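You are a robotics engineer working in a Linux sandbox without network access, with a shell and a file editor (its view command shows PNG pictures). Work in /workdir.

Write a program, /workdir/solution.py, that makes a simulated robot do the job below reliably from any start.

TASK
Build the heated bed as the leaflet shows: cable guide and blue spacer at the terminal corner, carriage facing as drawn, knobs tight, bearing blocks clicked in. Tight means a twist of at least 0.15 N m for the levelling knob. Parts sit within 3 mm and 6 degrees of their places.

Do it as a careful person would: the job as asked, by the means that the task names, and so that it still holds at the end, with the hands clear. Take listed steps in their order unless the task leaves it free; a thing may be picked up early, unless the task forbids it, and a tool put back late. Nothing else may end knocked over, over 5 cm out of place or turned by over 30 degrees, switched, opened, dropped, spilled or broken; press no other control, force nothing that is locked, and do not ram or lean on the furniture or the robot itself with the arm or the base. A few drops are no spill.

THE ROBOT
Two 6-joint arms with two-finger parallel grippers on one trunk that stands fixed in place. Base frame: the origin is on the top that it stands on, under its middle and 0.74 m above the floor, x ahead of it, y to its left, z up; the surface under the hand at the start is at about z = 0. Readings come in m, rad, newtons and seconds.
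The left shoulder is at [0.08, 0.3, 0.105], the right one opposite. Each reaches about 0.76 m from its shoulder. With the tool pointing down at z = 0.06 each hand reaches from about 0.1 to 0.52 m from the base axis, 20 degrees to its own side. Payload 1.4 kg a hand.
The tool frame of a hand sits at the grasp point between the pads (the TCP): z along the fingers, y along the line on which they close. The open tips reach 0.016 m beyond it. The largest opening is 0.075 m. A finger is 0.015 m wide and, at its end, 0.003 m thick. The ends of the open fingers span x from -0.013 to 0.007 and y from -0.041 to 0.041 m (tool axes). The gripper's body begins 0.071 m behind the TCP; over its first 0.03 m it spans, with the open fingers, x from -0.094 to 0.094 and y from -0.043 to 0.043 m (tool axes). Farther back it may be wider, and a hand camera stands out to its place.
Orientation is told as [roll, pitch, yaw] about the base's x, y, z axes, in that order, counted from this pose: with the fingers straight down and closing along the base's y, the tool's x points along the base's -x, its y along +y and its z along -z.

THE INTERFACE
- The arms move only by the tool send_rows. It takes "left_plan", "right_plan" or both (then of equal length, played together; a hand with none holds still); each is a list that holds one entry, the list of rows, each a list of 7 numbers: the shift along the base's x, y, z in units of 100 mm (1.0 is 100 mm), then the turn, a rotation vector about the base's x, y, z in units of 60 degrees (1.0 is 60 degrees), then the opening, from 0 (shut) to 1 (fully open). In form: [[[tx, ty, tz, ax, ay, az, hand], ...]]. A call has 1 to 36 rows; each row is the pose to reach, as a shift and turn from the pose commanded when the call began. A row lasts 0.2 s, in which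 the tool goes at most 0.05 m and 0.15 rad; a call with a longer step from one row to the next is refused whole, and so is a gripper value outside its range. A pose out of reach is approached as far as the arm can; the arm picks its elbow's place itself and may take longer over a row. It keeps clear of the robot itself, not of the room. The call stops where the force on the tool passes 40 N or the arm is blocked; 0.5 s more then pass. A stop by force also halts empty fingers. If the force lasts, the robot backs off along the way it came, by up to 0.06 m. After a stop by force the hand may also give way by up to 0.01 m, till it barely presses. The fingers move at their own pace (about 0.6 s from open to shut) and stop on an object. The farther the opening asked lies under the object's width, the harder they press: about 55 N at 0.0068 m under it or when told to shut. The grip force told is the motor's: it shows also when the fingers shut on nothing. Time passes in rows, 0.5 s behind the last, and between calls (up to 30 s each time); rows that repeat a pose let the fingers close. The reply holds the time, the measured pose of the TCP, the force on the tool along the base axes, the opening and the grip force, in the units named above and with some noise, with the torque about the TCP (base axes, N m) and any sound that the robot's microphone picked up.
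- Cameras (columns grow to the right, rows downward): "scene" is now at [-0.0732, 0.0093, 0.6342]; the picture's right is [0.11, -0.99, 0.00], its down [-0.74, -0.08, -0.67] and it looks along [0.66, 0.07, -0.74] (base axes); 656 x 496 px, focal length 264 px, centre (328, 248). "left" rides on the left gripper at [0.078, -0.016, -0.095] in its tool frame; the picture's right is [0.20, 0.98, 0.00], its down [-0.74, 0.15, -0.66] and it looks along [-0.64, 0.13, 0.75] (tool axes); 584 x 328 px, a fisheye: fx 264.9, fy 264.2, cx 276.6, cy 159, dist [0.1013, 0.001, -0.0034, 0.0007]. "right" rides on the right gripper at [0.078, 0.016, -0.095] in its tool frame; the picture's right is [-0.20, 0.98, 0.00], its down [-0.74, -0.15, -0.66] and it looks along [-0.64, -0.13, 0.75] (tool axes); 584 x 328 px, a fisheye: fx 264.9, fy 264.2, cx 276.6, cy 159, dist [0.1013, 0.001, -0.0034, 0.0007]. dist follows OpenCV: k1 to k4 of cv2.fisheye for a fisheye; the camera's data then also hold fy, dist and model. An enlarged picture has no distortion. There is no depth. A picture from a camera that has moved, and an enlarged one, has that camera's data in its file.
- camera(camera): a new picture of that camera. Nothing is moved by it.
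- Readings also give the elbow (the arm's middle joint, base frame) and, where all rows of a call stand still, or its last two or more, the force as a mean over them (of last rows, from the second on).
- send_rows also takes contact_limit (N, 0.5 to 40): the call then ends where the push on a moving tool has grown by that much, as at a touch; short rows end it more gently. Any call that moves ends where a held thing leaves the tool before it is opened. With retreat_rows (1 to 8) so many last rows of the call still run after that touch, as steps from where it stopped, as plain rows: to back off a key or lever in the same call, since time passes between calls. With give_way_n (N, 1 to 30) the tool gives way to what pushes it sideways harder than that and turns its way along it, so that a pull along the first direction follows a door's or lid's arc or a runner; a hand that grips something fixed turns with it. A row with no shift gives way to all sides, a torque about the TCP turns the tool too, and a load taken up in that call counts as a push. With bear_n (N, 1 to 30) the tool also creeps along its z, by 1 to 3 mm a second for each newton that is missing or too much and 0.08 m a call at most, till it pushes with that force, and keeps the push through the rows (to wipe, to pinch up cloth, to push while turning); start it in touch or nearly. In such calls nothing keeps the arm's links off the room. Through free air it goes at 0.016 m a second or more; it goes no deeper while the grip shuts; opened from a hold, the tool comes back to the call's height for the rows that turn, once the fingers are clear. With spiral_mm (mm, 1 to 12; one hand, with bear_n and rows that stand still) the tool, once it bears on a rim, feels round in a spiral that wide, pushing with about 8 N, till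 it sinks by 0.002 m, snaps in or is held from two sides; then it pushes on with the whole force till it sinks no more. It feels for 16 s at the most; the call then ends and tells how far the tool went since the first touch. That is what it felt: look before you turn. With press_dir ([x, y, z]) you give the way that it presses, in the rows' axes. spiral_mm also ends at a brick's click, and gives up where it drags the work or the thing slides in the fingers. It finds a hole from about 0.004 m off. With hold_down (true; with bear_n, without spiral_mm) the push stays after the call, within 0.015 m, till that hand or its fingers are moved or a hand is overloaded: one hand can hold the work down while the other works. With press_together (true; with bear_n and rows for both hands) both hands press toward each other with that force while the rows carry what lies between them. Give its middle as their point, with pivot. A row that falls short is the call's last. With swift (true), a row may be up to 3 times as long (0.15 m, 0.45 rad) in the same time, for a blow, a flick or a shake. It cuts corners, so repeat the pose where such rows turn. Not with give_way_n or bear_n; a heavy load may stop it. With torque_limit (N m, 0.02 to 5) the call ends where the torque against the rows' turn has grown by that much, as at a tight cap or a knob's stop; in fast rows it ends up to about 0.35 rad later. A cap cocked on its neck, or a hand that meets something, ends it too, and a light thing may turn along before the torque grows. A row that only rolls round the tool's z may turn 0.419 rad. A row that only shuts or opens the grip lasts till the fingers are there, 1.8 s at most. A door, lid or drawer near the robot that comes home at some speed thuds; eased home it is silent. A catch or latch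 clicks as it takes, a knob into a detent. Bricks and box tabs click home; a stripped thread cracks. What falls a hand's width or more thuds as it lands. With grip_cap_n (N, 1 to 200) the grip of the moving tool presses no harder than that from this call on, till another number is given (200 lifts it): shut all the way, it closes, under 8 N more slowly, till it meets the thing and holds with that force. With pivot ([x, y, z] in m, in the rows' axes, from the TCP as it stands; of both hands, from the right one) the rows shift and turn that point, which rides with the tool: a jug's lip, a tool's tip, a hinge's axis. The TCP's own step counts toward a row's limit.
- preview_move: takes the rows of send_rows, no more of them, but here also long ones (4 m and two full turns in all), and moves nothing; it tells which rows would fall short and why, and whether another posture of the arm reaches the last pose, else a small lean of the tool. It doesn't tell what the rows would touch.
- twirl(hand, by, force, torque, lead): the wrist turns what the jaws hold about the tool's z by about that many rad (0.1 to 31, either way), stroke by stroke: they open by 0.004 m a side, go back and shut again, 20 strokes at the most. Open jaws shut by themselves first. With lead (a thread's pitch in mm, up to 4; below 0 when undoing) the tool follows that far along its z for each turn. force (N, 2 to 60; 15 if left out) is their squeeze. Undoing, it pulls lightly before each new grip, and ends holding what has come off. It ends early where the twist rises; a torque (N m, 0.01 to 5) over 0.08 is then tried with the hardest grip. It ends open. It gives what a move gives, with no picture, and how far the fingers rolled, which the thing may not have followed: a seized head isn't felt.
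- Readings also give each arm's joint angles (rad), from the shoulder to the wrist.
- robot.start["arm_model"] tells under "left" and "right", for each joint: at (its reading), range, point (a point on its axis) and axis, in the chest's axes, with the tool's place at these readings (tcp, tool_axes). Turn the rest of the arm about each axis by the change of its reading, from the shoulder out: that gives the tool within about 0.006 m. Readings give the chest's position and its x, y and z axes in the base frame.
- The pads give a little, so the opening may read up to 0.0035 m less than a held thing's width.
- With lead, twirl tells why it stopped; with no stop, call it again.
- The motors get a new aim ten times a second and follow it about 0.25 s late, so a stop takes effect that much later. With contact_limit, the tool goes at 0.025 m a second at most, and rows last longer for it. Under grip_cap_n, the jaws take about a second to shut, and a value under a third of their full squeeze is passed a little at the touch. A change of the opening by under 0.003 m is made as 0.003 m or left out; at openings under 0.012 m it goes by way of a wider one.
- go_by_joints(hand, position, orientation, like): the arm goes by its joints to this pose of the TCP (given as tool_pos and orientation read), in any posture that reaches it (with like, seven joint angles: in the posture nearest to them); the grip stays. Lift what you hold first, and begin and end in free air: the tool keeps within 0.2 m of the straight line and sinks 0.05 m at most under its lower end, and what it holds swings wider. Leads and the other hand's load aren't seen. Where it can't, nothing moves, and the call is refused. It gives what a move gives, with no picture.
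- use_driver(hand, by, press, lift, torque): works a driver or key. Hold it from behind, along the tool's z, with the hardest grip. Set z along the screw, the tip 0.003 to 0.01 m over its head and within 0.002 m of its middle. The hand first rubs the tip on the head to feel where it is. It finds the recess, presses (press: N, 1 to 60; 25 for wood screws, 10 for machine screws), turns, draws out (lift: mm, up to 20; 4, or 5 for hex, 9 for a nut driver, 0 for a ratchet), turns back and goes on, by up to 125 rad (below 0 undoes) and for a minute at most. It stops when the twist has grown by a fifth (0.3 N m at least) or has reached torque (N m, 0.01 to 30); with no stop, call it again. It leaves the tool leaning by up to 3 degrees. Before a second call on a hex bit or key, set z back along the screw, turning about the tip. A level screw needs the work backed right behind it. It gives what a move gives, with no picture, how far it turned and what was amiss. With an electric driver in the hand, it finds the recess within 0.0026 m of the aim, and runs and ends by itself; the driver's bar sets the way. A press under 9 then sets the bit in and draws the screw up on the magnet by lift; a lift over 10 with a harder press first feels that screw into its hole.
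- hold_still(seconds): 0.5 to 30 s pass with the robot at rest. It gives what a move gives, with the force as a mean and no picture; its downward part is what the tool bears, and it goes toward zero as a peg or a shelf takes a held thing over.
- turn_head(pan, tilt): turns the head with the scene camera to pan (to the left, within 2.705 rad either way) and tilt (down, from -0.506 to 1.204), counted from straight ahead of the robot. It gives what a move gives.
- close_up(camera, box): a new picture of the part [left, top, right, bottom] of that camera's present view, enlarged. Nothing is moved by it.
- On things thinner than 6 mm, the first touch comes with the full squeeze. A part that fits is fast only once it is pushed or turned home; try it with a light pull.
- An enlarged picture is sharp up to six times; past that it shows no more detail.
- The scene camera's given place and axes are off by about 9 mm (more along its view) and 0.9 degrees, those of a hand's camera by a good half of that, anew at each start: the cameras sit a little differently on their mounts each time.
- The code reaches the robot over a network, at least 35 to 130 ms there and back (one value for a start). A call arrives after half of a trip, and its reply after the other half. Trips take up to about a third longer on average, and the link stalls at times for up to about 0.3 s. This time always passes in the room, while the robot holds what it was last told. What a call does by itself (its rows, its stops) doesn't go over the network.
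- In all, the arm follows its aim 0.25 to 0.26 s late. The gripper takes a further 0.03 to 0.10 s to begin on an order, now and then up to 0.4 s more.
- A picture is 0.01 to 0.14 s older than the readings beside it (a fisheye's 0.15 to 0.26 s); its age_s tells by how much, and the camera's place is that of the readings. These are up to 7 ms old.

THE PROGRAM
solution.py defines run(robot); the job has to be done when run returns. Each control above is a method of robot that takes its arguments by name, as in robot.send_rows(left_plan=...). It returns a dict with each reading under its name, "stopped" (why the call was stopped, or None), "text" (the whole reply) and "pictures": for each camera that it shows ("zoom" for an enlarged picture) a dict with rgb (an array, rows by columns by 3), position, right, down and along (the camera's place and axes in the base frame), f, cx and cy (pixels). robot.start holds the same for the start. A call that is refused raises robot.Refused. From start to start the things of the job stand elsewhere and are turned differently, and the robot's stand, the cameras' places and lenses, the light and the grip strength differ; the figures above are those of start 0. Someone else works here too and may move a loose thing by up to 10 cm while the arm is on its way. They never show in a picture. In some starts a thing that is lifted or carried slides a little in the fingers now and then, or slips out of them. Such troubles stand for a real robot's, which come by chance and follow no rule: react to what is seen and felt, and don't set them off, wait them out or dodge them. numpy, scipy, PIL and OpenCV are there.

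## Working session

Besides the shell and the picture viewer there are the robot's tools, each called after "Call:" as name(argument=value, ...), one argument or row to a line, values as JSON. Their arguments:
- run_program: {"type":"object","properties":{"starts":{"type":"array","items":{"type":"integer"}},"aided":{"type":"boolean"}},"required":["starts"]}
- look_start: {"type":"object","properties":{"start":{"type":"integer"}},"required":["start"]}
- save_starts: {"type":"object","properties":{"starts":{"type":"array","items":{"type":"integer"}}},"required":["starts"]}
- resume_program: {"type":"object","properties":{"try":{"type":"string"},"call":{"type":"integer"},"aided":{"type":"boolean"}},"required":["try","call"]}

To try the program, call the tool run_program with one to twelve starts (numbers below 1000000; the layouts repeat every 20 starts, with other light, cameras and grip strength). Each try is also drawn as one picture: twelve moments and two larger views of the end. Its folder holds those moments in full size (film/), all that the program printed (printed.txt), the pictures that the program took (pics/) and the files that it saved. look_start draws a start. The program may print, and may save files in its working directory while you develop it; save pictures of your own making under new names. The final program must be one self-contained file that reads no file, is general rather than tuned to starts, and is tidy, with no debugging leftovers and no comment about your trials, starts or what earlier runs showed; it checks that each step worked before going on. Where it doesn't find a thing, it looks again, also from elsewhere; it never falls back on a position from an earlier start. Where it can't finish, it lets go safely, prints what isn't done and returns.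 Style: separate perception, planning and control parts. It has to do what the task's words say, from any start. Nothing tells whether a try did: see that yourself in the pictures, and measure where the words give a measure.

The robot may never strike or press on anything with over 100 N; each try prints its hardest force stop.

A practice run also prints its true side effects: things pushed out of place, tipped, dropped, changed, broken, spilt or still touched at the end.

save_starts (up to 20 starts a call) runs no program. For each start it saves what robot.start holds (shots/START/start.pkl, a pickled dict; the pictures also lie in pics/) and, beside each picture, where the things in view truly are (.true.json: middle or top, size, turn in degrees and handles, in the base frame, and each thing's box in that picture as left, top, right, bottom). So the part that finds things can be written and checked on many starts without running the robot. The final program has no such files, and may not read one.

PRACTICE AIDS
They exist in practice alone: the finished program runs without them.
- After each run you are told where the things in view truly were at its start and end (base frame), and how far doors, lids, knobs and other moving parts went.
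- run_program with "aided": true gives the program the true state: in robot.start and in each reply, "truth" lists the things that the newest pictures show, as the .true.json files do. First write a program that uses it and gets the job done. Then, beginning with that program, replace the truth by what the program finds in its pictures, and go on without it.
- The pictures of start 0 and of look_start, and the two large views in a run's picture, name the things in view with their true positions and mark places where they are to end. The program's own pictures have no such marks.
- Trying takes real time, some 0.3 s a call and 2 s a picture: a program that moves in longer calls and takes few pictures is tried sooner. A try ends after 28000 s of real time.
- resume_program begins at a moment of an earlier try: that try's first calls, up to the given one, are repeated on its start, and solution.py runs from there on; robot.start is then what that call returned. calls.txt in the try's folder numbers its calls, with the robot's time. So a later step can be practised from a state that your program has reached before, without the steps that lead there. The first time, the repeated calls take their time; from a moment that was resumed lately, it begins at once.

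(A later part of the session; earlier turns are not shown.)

```bash
cd /workdir; sed -n '112,200p' runs/062_start234/log.txt | cut -c1-330 | grep -v "fit " | head -48; sed -n '318,330p' runs/062_start234/log.txt | cut -c1-250
```

```text
   .102 t138.6 l n1 lag[ 0.2  0.4  0.5 -0.8  0.5 -0.4] at[272.4 162.8  56. ] y74.6 F[-0.1  0.9  1.5] w17.5/16 Tz0.00   
   .103 t139.4 l n1 lag[-0.2  0.4  0.4 -0.6  0.5 -0.2] at[272.7 162.7  55.4] y74.4 F[-0.5 -0.9  1.6] w17.5/16 Tz0.02   
   .104 t140.2 l n1 lag[-0.3  0.1  0.4 -0.7  0.4  0.1] at[273.1 162.9  54.5] y74.7 F[-0.4 -0.9  0.4] w17.5/16 Tz-0.02   
  centred [  0.26  -0.01 -31.55]
   .105 t141.1 l n1 lag[-0.2 -0.6  0.2 -0.4 -0.3 -0.4] at[272.5 163.5  51.4] y74.9 F[ 0.9 -1.1  0. ] w17.5/16 Tz-0.05   
   .106 t141.9 l n1 lag[ 0.1  0.2  0.3 -0.4 -0.4 -0.4] at[272.9 162.3  49.1] y74.4 F[-1.3  3.2 -0.8] w17.5/16 Tz-0.03   
  in tool [18.3 1.1 18.2 | -89.4 172.6] -> [18.3 1.1 18.0 | -89.4 172.5] [-0.01 -0.09  0.18 -0.08 -0.02  0.01]
  threaded cable guide 1.60 [ 0.12 -0.71 -3.79 -0.25 -0.12 -0.38]
   .110 t144.1 l n1 lag[-0.1  0.3  0.4 -0.3  0.6  0.4] at[273.2 162.6  47.1] y74.5 F[ 0.5 -0.4  1.6] w17.5/16 Tz-0.01   
   .111 t144.9 l n1 lag[-0.1  0.4  0.4 -0.3  0.6  0.5] at[273.5 162.6  46. ] y74.5 F[-0.3 -0.1  1.9] w17.5/16 Tz0.00   
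  in tool [18.3 1.1 18.0 | -89.4 172.5] -> [18.3 1.1 18.1 | -89.5 172.4] [ 0.02  0.02 -0.02 -0.03 -0.02  0.03]
  threaded cable guide 3.50 [ 0.67  0.03 -6.94 -0.24 -0.24  0.08]
   .115 t147.2 l n1 lag[ 0.3  0.5  0.3 -0.4  0.5 -0.2] at[274.  163.7  39.2] y74.7 F[-0.1  0.3  2.3] w17.5/16 Tz0.02   
   .116 t148.0 l n1 lag[ 0.1  0.4  0.5 -0.6  0.4 -0.4] at[273.1 163.4  33.3] y74.4 F[2.2 0.2 2.5] w17.5/16 Tz0.00   
   .117 t148.8 l n1 lag[-0.2  0.3  0.5 -0.6 -0.3  0.3] at[272.6 163.1  27.4] y74.6 F[-0.3  0.2  1.3] w17.5/16 Tz-0.03   
   .118 t149.7 l n1 lag[ 0.3  0.3  0.8 -0.9  0.5  0.3] at[272.7 163.3  22.9] y74.7 F[2.5 1.2 3.2] w17.5/16 Tz-0.05   
   .119 t150.5 l n1 lag[ 0.3  0.3  1.  -1.2  0.5 -0.1] at[272.9 163.2  22.8] y74.5 F[ 0.5 -0.3  5.8] w17.5/16 Tz0.08   
  down [ 0.43 -0.29  0.13 -0.07 -0.08  0.08]
   .120 t152.1 l n1 lag[ 0.3 -0.1  0.   0.   0.2  0.2] at[272.9 163.2  23. ] y74.4 F[-0.8  0.2  0. ] w17.5/15 Tz0.00   
   .121 t152.9 l n1 lag[ 0.2 -0.1  0.   0.   0.2  0.1] at[272.9 163.2  23. ] y74.4 F[-0.7  0.4 -0.2] w24.5/0 Tz-0.01   
   .122 t153.9 l n2 lag[-0.  -0.8 -0.5  0.4  0.1 -0.2] at[271.9 163.9  63.1] y74.4 F[-1.8 -0.2 -3.1] w24.5/0 Tz0.01   
  seat cable guide [-0.52  0.2  -0.09  0.33  0.59 -0.33] 0.93
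CHECKPOINT cable guide calls 125 time 153.90 real 200
   .126 t160.2 l n11 lag[-0.2 -0.5 -0.6  0.4 -0.3 -0.3] at[135.4 505.5 150. ] y69.9 F[1.  1.9 0.5] w24.5/0 Tz0.00   
      preview [130.4 -275.0 12.7 | 150.0 156.0] every row is in reach
      preview [187.3 -77.0 12.7 | 150.0 156.0] every row is in reach
      preview [180.8 -71.9 12.7 | 105.0 172.0] every row is in reach
leg blue spacer right 0 -24.00 [128.2 -270.2 0.0 | 0.0 0.0] relay [185.0 -75.0 0.0 | -30.0 0.0] -0.65 -0.11
   .130 t164.5 r n9 lag[0. 0. 0. 0. 0. 0.] at[ 141.7 -278.4   77.5] y-31.4 F[ 1.2 -0.9  1.3] w30.4/0 Tz0.05   ["right hand out of reach, approached as far as the arm can: row 9 (row 9: the arm would meet the robot's body; short by 0.008 m and 0.035 rad)"]
TROUBLE install the right hand was stopped: the arm fell short 
CHECKPOINT trouble 130 calls 130 time 164.50 real 210
   .131 t165.3 r n1 lag[-0.1  0.1 -0.2 -0.1 -0.1 -0.1] at[ 141.7 -278.2   77.5] y-31.3 F[ 0.8 -0.8 -0.1] w30.4/0 Tz0.03   
   .132 t166.3 r n1 lag[-0.2  0.2 -0.2 -0.1 -0.  -0.1] at[ 141.6 -278.    77.6] y-31.2 F[ 1.8 -1.3  0.5] w36.4/0 Tz0.01   
  parts d055 [('bl', '[127.7 -261.0 0.0 | 0.0 0.0]')]
      preview [130.1 -266.2 12.7 | 150.0 156.0] every row is in reach
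   .135 t171.9 r n10 lag[0. 0. 0. 0. 0. 0.] at[ 141.4 -277.6   77.5] y-31.2 F[ 1.8 -1.3  0.3] w36.4/0 Tz0.03   ["right hand out of reach, approached as far as the arm can: row 1 (row 1: the arm would meet the robot's body; short by 0.022 m and 0.0 rad)"]
TROUBLE install the right hand was stopped: the arm fell short 
CHECKPOINT trouble 135 calls 135 time 171.90 real 221
   .136 t172.7 r n1 lag[ 0.1  0.1 -0.2 -0.1 -0.1  0.1] at[ 141.5 -277.7   77.5] y-31.2 F[ 0.8 -0.8  0.4] w36.4/0 Tz0.01   
   .137 t173.5 r n1 lag[ 0.3  0.1 -0.2 -0.1  0.   0.1] at[ 141.4 -277.6   77.5] y-31.2 F[ 1.  -0.4 -0.1] w42.4/0 Tz0.04   
  parts d056 [('kn', '[300.6 -345.1 0.0 | 15.0 0.0]'), ('bl', '[127.8 -261.1 0.0 | 0.0 0.0]')]
      preview [130.2 -266.3 12.7 | 150.0 156.0] every row is in reach
   .140 t178.5 r n10 lag[0. 0. 0. 0. 0. 0.] at[ 141.3 -277.5   77.5] y-31.3 F[ 1.7  0.2 -0.4] w42.4/0 Tz0.00   ["right hand out of reach, approached as far as the arm can: row 1 (row 1: the arm would meet the robot's body; short by 0.022 m and 0.0 rad)"]
TROUBLE install the right hand was stopped: the arm fell short 
CHECKPOINT trouble 140 calls 140 time 178.50 real 230
   .141 t179.3 r n1 lag[-0.4  0.1 -0.2 -0.1 -0.  -0.3] at[ 141.4 -277.2   77.5] y-31.2 F[ 0.6 -0.7 -0.7] w42.4/0 Tz0.04   
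   .142 t180.4 r n1 lag[-0.1  0.1 -0.2 -0.1 -0.  -0.3] at[ 141.4 -277.2   77.5] y-31.2 F[ 0.3 -0.2  0. ] w48.4/0 Tz-0.02   
  parts d057 [('kn', '[300.2 -342.7 0.0 | 15.0 0.0]'), ('bl', '[128.1 -261.4 0.0 | 0.0 0.0]')]
      preview [129.1 -267.0 14.5 | 135.0 145.0] right hand would fall short: row 4, 5, 6 (row 4: the arm would meet the robot's body; short by 0.012 m and 0.017 rad; another posture of the arm reach
      preview [131.6 -266.9 12.7 | 150.0 156.0] right hand would fall short: row 4 (row 4: the arm would meet the robot's body; short by 0.004 m and 0.0 rad; another posture of the arm reaches the l
      preview [132.3 -265.3 12.7 | 165.0 156.0] every row is in reach
      preview [129.9 -259.6 13.4 | 45.0 130.0] every row is in reach
      preview [187.3 -77.0 12.7 | 150.0 156.0] every row is in reach
      preview [180.8 -71.9 12.7 | 105.0 172.0] every row is in reach
leg blue spacer right 0 -24.00 [129.2 -261.7 0.0 | 0.0 0.0] relay [185.0 -75.0 0.0 | -30.0 0.0] -5.25 -0.11
   .284 t320.0 r n10 lag[ 0.1 -0.1  0.7 -0.2  0.  -0.6] at[ 137.1 -260.1   76. ] y-15.4 F[ 3.8 -1.5  0. ] w30.4/0 Tz0.11   
   .285 t321.0 r n2 lag[ 0.3  0.8  0.3 -1.1  0.9 -0.6] at[ 135.9 -263.5   59.9] y-15.3 F[1.4 0.5 1.7] w30.4/0 Tz-0.06   
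  parts d094 [('or', '[214.5 -279.1 0.0 | 0.0 0.0]'), ('or', '[398.8 -148.0 0.0 | 0.0 0.0]'), ('bl', '[127.3 -261.3 0.0 | 0.0 0.0]')]
  fit blue spacer ['d095'] [127.3 -261.3 0.0 | 0.0 0.0] -> [127.3 -261.3 -0.4 | -0.0 0.4] 0.70 119 [0.06 0.03 0.2 ]
  fit blue spacer ['d096'] [127.3 -261.3 -0.4 | -0.0 0.4] -> [127.1 -261.3 -0.1 | -0.0 0.7] 0.70 119 [0.06 0.04 0.18]
  fit blue spacer ['d097'] [127.3 -261.3 0.0 | 0.0 0.0] -> [127.0 -261.3 -0.1 | -0.0 0.8] 0.70 119 [0.03 0.03 0.19]
```

```bash
cd /workdir && cp -r src src_062 && wc -l src/* && cat src/50_plan.py
```

```text
   236 src/00_head.py
   251 src/10_models.py
   174 src/20_fit.py
   182 src/30_find.py
   119 src/35_bench.py
   113 src/40_arm.py
   374 src/50_plan.py
   260 src/60_hand.py
   692 src/70_job.py
  2401 total


class Cluster:
    """Solids packed for quick distance checks."""

    def __init__(self, solids):
        self.planes = np.vstack([solid.planes for solid in solids]).astype(np.float32)
        self.starts = np.cumsum([0] + [len(solid.planes) for solid in solids[:-1]])
        self.corners = np.vstack([solid.corners for solid in solids])
        ends = np.vstack([solid.corners[solid.seams] for solid in solids])
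        self.points = np.vstack([self.corners] + [ends[:, 0] + share * (ends[:, 1] - ends[:, 0])
                                                  for share in (0.2, 0.4, 0.6, 0.8)])

    def distance(self, points):
        heights = self.planes[:, :3] @ points.T.astype(np.float32) + self.planes[:, 3:]
        return np.maximum.reduceat(heights, self.starts).min()

    def clearance(self, place, room):
        """A lower bound of the gap between these solids, at a pose, and those of the room."""
        return min(room.distance(apply(place, self.points)), self.distance(apply(invert(place), room.corners)))


@lru_cache(maxsize=None)
def hand_body(arm, opening):
    return Cluster(fingers(opening) + arm.wrist)


def loaded_body(arm, opening, shape, in_tool):
    return Cluster(fingers(opening) + arm.wrist + placed(shape.rough, in_tool))


def slanted(length, width, yaws):
    """The width of a rectangle between fingers that close on it at each of the yaws."""
    return {yaw: length * abs(np.cos(yaw * DEG)) + width * abs(np.sin(yaw * DEG)) for yaw in yaws}


def spans(shape, yaws):
    """The openings (mm) in which a shape fits between fingers centred on its origin, at each of the yaws."""
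    return {yaw: 2 * abs(apply(pose(yaw=-yaw * DEG), shape.corners)[:, 1]).max() / MM for yaw in yaws}


# How a shape is taken: where the fingertips come, the yaws of the tool with the width across (mm), the squeeze (N).
# The spare yaws only serve to move a part to a better spot; they grip higher up, and reach past its corners.
Grip = namedtuple("Grip", "point widths spare squeeze")
GRIPS = {
    GUIDE: Grip((0, 19.5, 5), {90: 18, -90: 18}, slanted(13, 18, range(-180, 180, 20)), 20),
    SHORT_SPACER: Grip((0, 0, 4), {0: 16}, {180: 16}, 4),
    TALL_SPACER: Grip((0, 0, 5.5), {0: 16}, {180: 16}, 4),
    CARRIAGE: Grip((0, 0, 11), {90: 16, -90: 16}, {}, 50),
    KNOB: Grip((0, 0, 3.5), {0: 40}, {180: 40}, 25),
    BLOCK: Grip((0, 0, 11), {0: 32, 90: 22}, slanted(32, 22, np.r_[-84:0:7, 7:90:7]), 40),
}
GRIPS.update({shape: Grip((0, 0, shape.waist / MM - 6), spans(shape, (0, 180)),
                          spans(shape, [yaw for yaw in range(-165, 180, 15) if yaw]), 15) for shape in TIPPED_SHAPES})
TILTS = np.array([-35, -24, -12, 0, 8, 15, 22, 28, 35, 42, 50]) * DEG
# The tilts between which the gripper's slides and the camera keep clear of the table.
LOW_TILTS = (-35 * DEG, 45 * DEG)
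TAKING_GAP, LEAVING_GAP = 14 * MM, 6 * MM
LOOK_HEIGHT, ENTRY_GAP = 40 * MM, 12 * MM
SWEEP_STEP, SWEEP_OPENING, MOST_ROLL = 7.5 * DEG, 54 * MM, 108 * DEG

Hold = namedtuple("Hold", "arm yaw tilt")
Stance = namedtuple("Stance", "merit hold place tool")
Leg = namedtuple("Leg", "part take leave slot")
Sweep = namedtuple("Sweep", "merit hold tools")


def is_spare(shape, hold):
    return hold.yaw in GRIPS[shape].spare


def grasp_offset(shape, hold):
    """The tool's pose in the frame of the part that it holds."""
    lean, spare = np.sin(hold.tilt), is_spare(shape, hold)
    tip = GRIPS[shape].point + apply(pose(yaw=hold.yaw * DEG), [8 * lean * spare, 0, 5.5 * abs(lean) + 2.5 * spare])
    return tool_pose(tip * MM, hold.yaw * DEG, hold.tilt) @ pose([-0.5 * MM, 0, -FINGER_TIP])


def grip_width(shape, hold):
    return {**GRIPS[shape].widths, **GRIPS[shape].spare}[hold.yaw] * MM


def twins(shape, place):
    """The poses in which a shape looks the same as in this one."""
    return np.array([place @ pose(yaw=yaw) for yaw in np.arange(0, 2 * np.pi - 0.01, shape.period or 15 * DEG)])


class Planner:
    """Chooses hands, grasps and ways.

    permits(arm, joints) asks the robot whether it can take these postures;
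    failed lists the stances in which something went wrong.
    """

    def __init__(self, bench, arms, permits):
        self.bench, self.arms, self.permits = bench, arms, permits
        self.failed = []

    def obstacles(self, *without):
        turrets = [solid for arm in self.arms for solid in placed(TURRET, arm.base @ pose(arm.foot))]
        return self.bench.solids(*without) + placed(MAST, self.arms[0].base) + turrets

    def room(self, *without, near=None):
        solids = self.obstacles(*without)
        if near is not None:
            solids.sort(key=lambda solid: solid.distance(near))
            solids = solids[:1] + [solid for solid in solids[1:] if solid.distance(near) < 0.17]
        return Cluster(solids)

    def distrust(self, arm, tools):
        """How often something went wrong in poses like each of these."""
        return sum((np.linalg.norm(tools[:, :3, 3] - stance.tool[:3, 3], axis=1) < 0.02)
                   & (np.linalg.norm(tools[:, :3, :3] - stance.tool[:3, :3], axis=(1, 2)) < 0.3)
                   for stance in self.failed if stance.hold.arm is arm) + np.zeros(len(tools))

    def ease(self, shape, hold, places, rise):
        """The merit of having the part at each place in this hold, -inf where the arm can't lift it by rise."""
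        tools = places @ grasp_offset(shape, hold)
        joints, room = hold.arm.solve(tools)
        room = np.minimum(room, hold.arm.solve(raised(tools, rise), joints)[1])
        merit = np.minimum(room, 0.3) / 0.3 - 0.2 * abs(joints[:, 5]) - 1.5 * abs(hold.tilt - 10 * DEG)
        merit -= 1.5 * is_spare(shape, hold) + self.distrust(hold.arm, tools)
        return np.where(room > JOINT_MARGIN, merit, -np.inf)

    def stances(self, shape, hold, places, gap, rise, room):
        """The best few ways to have the part at one of the places in this hold, the best first."""
        if ground_gap(places[0], pose(hold.arm.foot)) > 0.72:
            return []
        merits = self.ease(shape, hold, places, rise)
        body, found = hand_body(hold.arm, grip_width(shape, hold) + gap), []
        behind_tips = body.corners[body.corners[:, 2] < 0]
        for index in np.argsort(-merits)[:np.isfinite(merits).sum()]:
            if len(found) >= 3 and found[2].merit >= merits[index]:
                break
            tool = places[index] @ grasp_offset(shape, hold)
            clearance = min(body.clearance(tool, room), body.clearance(raised(tool, rise), room),
                            apply(tool, behind_tips)[:, 2].min())
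            if clearance > 1.5 * MM:
                found.append(Stance(merits[index] - 2 * ramp(clearance, 8 * MM, 0), hold, places[index], tool))
                found.sort(key=lambda stance: -stance.merit)
        return found

    def holds(self, shape, spare=False):
        yaws = GRIPS[shape].spare if spare else GRIPS[shape].widths
        return [Hold(arm, yaw, tilt) for arm in self.arms for yaw in yaws for tilt in TILTS]

    def takes(self, part, holds, places):
        """The ways to take a part in the holds, as one of the twins of its pose."""
        room = self.room(part, near=part.pose[:3, 3])
        return [stance for hold in holds
                for stance in self.stances(part.shape, hold, places, TAKING_GAP, LOOK_HEIGHT / 2, room)]

    def mountings(self, slot, *moved):
        """The ways to have a part in its slot once some loose parts are moved, with the tool near upright if it can."""
        seat = self.bench.bed @ slot.seat
        room = self.room(slot, *moved, near=seat[:3, 3])
        stances = [stance for hold in self.holds(slot.shape) for stance in
                   self.stances(slot.shape, hold, twins(slot.shape, seat), LEAVING_GAP, slot.entry + ENTRY_GAP, room)]
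        return [stance for stance in stances if abs(stance.hold.tilt) < 30 * DEG] or stances

    def rightings(self, part):
        """The ways to have a tipped part on a free spot, turned back so far that it settles on its next face."""
        stances, spots = [], self.free_spots(part)
        for hold in self.holds(part.shape):
            turn = hold.tilt - LOW_TILTS[0] if hold.yaw else LOW_TILTS[1] - hold.tilt
            turn = min(turn, part.shape.angle)
            if turn < min(60 * DEG, part.shape.angle - 30 * DEG):
                continue
            back = turned([0, -turn, 0])
            back = raised(back, -apply(back, part.shape.corners)[:, 2].min())
            found = []
            for spot in spots[np.linalg.norm(spots - hold.arm.foot, axis=1) < 0.5][:40:4]:
                places = np.array([pose(spot, yaw * DEG) @ back for yaw in range(0, 360, 30)])
                found += self.stances(part.shape, hold, places, TAKING_GAP, LOOK_HEIGHT, self.room(part, near=spot))[:1]
            stances += [stance._replace(merit=stance.merit + 4 * (turn - min(80 * DEG, part.shape.angle))) for stance in found]
        return stances

    def way_to_body(self, point):
        """The level way from a point to the nearest of the turrets and the mast."""
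        ways = (np.array([arm.foot for arm in self.arms] + [np.zeros(3)]) - point) * [1, 1, 0]
        return ways[np.argmin(np.linalg.norm(ways, axis=1))]

    def near_body(self, point, postures):
        return np.linalg.norm(self.way_to_body(point)) < 0.24 or abs(postures[:, 0]).max() > 70 * DEG

    def allowed(self, stance, verdicts):
        """Whether the robot's own guard lets the arm take a stance; it is only asked near the robot's body."""
        key = id(stance)
        if key not in verdicts:
            arm, tool = stance.hold.arm, stance.tool
            astray = pose(unit(self.way_to_body(tool[:3, 3])) * 4 * MM - 8 * MM * UP) @ tool
            postures = arm.solve([raised(tool, LOOK_HEIGHT / 2), tool, astray])[0]
            verdicts[key] = not self.near_body(tool[:3, 3], postures) or self.permits(arm, postures)
        return verdicts[key]

    def first_allowed(self, choices):
        """Of (merit, stances, ...) tuples, the best one whose stances are all allowed."""
        verdicts = {}
        for choice in sorted(choices, key=lambda choice: -choice[0]):
            if len(verdicts) < 60 and all(self.allowed(stance, verdicts) for stance in choice[1]):
                return choice
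        return None

    def leg(self, parts, slot):
        """The next move of one of the parts, if any: to the slot if one of them is upright, else onto its feet."""
        in_way = [part for part in parts if ground_gap(part.pose, self.bench.bed @ slot.seat) < 2 * part.shape.radius]
        parts = in_way[:1] or parts
        upright = [part for part in parts if part.shape is slot.shape]
        leg = upright and self.leg_to(upright, self.mountings(slot, *in_way[:1]), slot)
        for part in parts:
            if not leg and part not in upright:
                leg = self.leg_to([part], self.rightings(part), None)
        return leg or None

    def leg_to(self, parts, leaves, slot):
        """A move of one of the parts to one of the stances, or else to a spot from which a hand can go on better."""
        def ways_to_take(spare):
            return [(part, take) for part in parts
                    for take in self.takes(part, self.holds(part.shape, spare), twins(part.shape, part.pose))]

        def direct(choices):
            best = self.first_allowed(choices)
            return best and Leg(best[2], *best[1], slot)

        best, takes = self.best_stance(leaves).merit, ways_to_take(False)
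        choices = [(take.merit + 1.5 * leave.merit - ground_gap(take.place, leave.place), (take, leave), part)
                   for part, take in takes for leave in leaves if take.hold == leave.hold]
        return (direct([choice for choice in choices if choice[0] > -4.5 and choice[1][1].merit > best - 1.1])
                or self.relay(takes + ways_to_take(True), [leave for leave in leaves if best - 1 < leave.merit <= best])
                or direct(choices))

    def amended(self, leg):
        """The leg for where its part has turned out to lie, or None if its hold does not serve there."""
        places = twins(leg.part.shape, leg.part.pose)
        nearest = np.argmin(np.linalg.norm(places - leg.take.place, axis=(1, 2)))
        for take in self.takes(leg.part, [leg.take.hold], places[[nearest]]):
            if take.merit > leg.take.merit - 1 and self.allowed(take, {}):
                return leg._replace(take=take)
        return None

    def best_stance(self, stances):
        best = self.first_allowed([(stance.merit, [stance]) for stance in stances])
        if not best:
            raise Trouble("no hand reaches the part's place")
        return best[1][0]

    def free_spots(self, part):
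        """Places on the table with room for the part: the nearest first, but those by the mast last."""
        solids = self.obstacles(part)
        spots = np.array([(x, y, 2 * MM) for x in np.arange(0.11, 0.5, 0.025) for y in np.arange(-0.45, 0.53, 0.025)])
        gaps = np.min([solid.distance(spots + height * UP) for solid in solids for height in (0, 0.02)], axis=0)
        spots = spots[gaps > part.shape.radius + (8 * MM if part.shape is CARRIAGE else 22 * MM)] * [1, 1, 0]
        by_mast = np.linalg.norm(spots, axis=1) < 0.19
        return spots[np.argsort(np.linalg.norm(spots - part.pose[:3, 3], axis=1) + by_mast)]

    def relay(self, takes, leaves):
        """A move to a free spot, at which one of the holds that serve the slot can take the part again."""
        choices = []
        leaves = sorted(leaves, key=lambda leave: -leave.merit)
        onwards = {leave.hold[:2]: leave for leave in reversed(leaves)}
        for arm in self.arms:
            first = self.first_allowed([(take.merit - ground_gap(take.place, leaves[0].place), [take], part)
                                        for part, take in takes if take.hold.arm is arm])
            if first:
                choices += [choice for onward in onwards.values()
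                            for choice in self.relay_spots(first[2], first[1][0], onward)]
        best = self.first_allowed(choices)
        return best and Leg(best[2], best[3], best[1][0], None)

    def relay_spots(self, part, take, onward):
        shape, spots = part.shape, self.free_spots(part)
        for hold in (take.hold, onward.hold):
            spots = spots[np.linalg.norm(spots - hold.arm.foot, axis=1) < 0.52]
        choices = []
        for spot in spots[:60:2]:
            places = np.array([pose(spot - apply(pose(yaw=yaw), shape.centre) * [1, 1, 0], yaw)
                               for yaw in np.arange(0, 360, 30) * DEG])
            merits, again = (self.ease(shape, stance.hold, places, LOOK_HEIGHT) for stance in (take, onward))
            turns = round(shape.period / (30 * DEG)) or 1
            merits += np.tile(again.reshape(-1, turns).max(0), 12 // turns)
            if np.isfinite(merits.max()):
                place, room = places[merits.argmax()], self.room(part, near=spot)
                pair = (self.stances(shape, take.hold, place[None], TAKING_GAP, LOOK_HEIGHT, room)[:1]
                        + self.stances(shape, onward.hold, twins(shape, place), TAKING_GAP, LOOK_HEIGHT, room)[:1])
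                if len(pair) == 2:
                    way = ground_gap(part.pose, place) + ground_gap(place, onward.place)
                    choices.append((sum(stance.merit for stance in (take, onward, *pair)) - 2 * way, pair, part, take))
            if len(choices) >= 8:
                break
        return choices

    def spot_for(self, part, take):
        """A stance in which a hand can set the part that it has taken on the table."""
        best = self.first_allowed(self.relay_spots(part, take, take))
        if not best:
            raise Trouble(f"no room to put the {part.shape.name} down")
        return best[1][0]

    def sweeps(self, place, hold, room):
        """The longest clockwise turn that a hand can give a knob, and its middle part."""
        tools = np.array([pose(yaw=-yaw) for yaw in np.arange(0, 2 * np.pi - 0.01, SWEEP_STEP)])
        tools = raised(tools @ grasp_offset(KNOB, hold), MM)
        joints, slack = hold.arm.solve(pose(place) @ tools)
        body, runs = hand_body(hold.arm, SWEEP_OPENING), [[]]
        free = (slack > JOINT_MARGIN) & (abs(joints[:, 5]) < MOST_ROLL)
        for index in np.roll(np.arange(len(tools)), -np.argmin(free)):
            if free[index] and body.clearance(pose(place) @ tools[index], room) > 2.5 * MM:
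                runs[-1].append(index)
            else:
                runs.append([])
        run = max(runs, key=len)
        return [Sweep(len(part) * SWEEP_STEP - 2 * np.ptp(joints[part, 1:3], axis=0).sum()
                      - self.distrust(hold.arm, pose(place) @ tools[part[:1]])[0], hold, tools[part])
                for part in (run, run[len(run) // 5:-(len(run) // 5)]) if len(part) > 6]

    def sweep(self, slot, place):
        """How to turn the knob of a slot: tool poses about it, far apart in yaw but close in the heavy joints."""
        room = self.room(slot, near=place)
        choices = [sweep for hold in self.holds(KNOB) if -15 * DEG < hold.tilt < 45 * DEG
                   for sweep in self.sweeps(place, hold, room)]
        for sweep in sorted(choices, key=lambda sweep: -sweep.merit):
            postures = sweep.hold.arm.solve(pose(place) @ sweep.tools)[0]
            if not self.near_body(place, postures) or self.permits(sweep.hold.arm, postures[::2]):
                return sweep
        raise Trouble(f"no hand has room to turn the {slot.name}")

    @staticmethod
    def lofted(arm, joints, body, height, radius=np.inf):
        """A posture near this one in which the hand is at least that high and at most that far out."""
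        tool = arm.true_tool(joints)
        out = (tool[:3, 3] - arm.foot) * [1, 1, 0]
        changes = sorted(product((0, 0.12, 0.25, 0.4), (0, 0.03, 0.07, 0.12, -0.04)),
                         key=lambda change: change[0] / 4 + abs(change[1]))
        tools = [advanced(tool, np.r_[-unit(out) * max(back, np.linalg.norm(out) - radius),
                                      lean * np.cross(unit(out), UP)]) for lean, back in changes]
        tools = [raised(tool, max(0, height - apply(tool, body.corners)[:, 2].min())) for tool in tools]
        postures, room = arm.solve(tools, joints)
        return postures[np.argmax(room > 0.03)] if room.max() > 0.03 else joints

    def ways(self, arm, start, goal, body):
        """Ways between two postures: first the low and direct ones, then ones by way of a random posture."""
        lofted = partial(self.lofted, arm, body=body)
        for radius, height in product((np.inf, 0.42, 0.28), (0.034, 0.046, 0.06, 0.08, 0.11)):
            ends = [lofted(joints, height=height, radius=radius) for joints in (start, goal)]
            yield [lofted(start, height=height), *ends, lofted(goal, height=height), goal]
        random = np.random.default_rng(0)
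        for _ in range(60):
            ends = [lofted(joints, height=random.uniform(0.045, 0.11)) for joints in (start, goal)]
            via = ends[0] + (ends[1] - ends[0]) * random.uniform(-0.2, 1.2, 6)
            via = np.clip(via + random.normal(0, [0.1, 0.2, 0.2, 0.1, 0, 0.4]), *(arm.limits + [0.1, -0.1]).T)
            yield [ends[0], lofted(via, height=0.06, radius=0.48), ends[1], goal]

    def route(self, arm, start, goal, body, without=None):
        """Waypoints of a way through free air, as low and as direct as the things around allow."""
        room = self.room(without)

        def clearance(joints):
            tool = arm.true_tool(joints)
            return min(body.clearance(tool, room), apply(tool, body.corners)[:, 2].min())

        wanted = min(14 * MM, clearance(start) - MM, clearance(goal) - MM)
        best = (-np.inf, None)
        for tried, path in enumerate(self.ways(arm, start, goal, body)):
            path = [b for a, b in zip([start] + path, path) if abs(b - a).max() > 1e-3] or [goal]
            gap = np.inf
            for a, b in zip([start] + path, path):
                for joints in np.linspace(a, b, 2 + int((abs(b - a) * [8, 6, 5, 3, 3, 2]).sum() * 2))[1:]:
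                    gap = min(gap, clearance(joints)) if gap > best[0] else gap
            best = max(best, (gap, path), key=lambda entry: entry[0])
            if best[0] >= (wanted if tried < 14 else min(wanted, 8 * MM)):
                break
        if best[0] < min(wanted, 2 * MM):
            raise Trouble("no clear way for the hand")
        return best[1]
```

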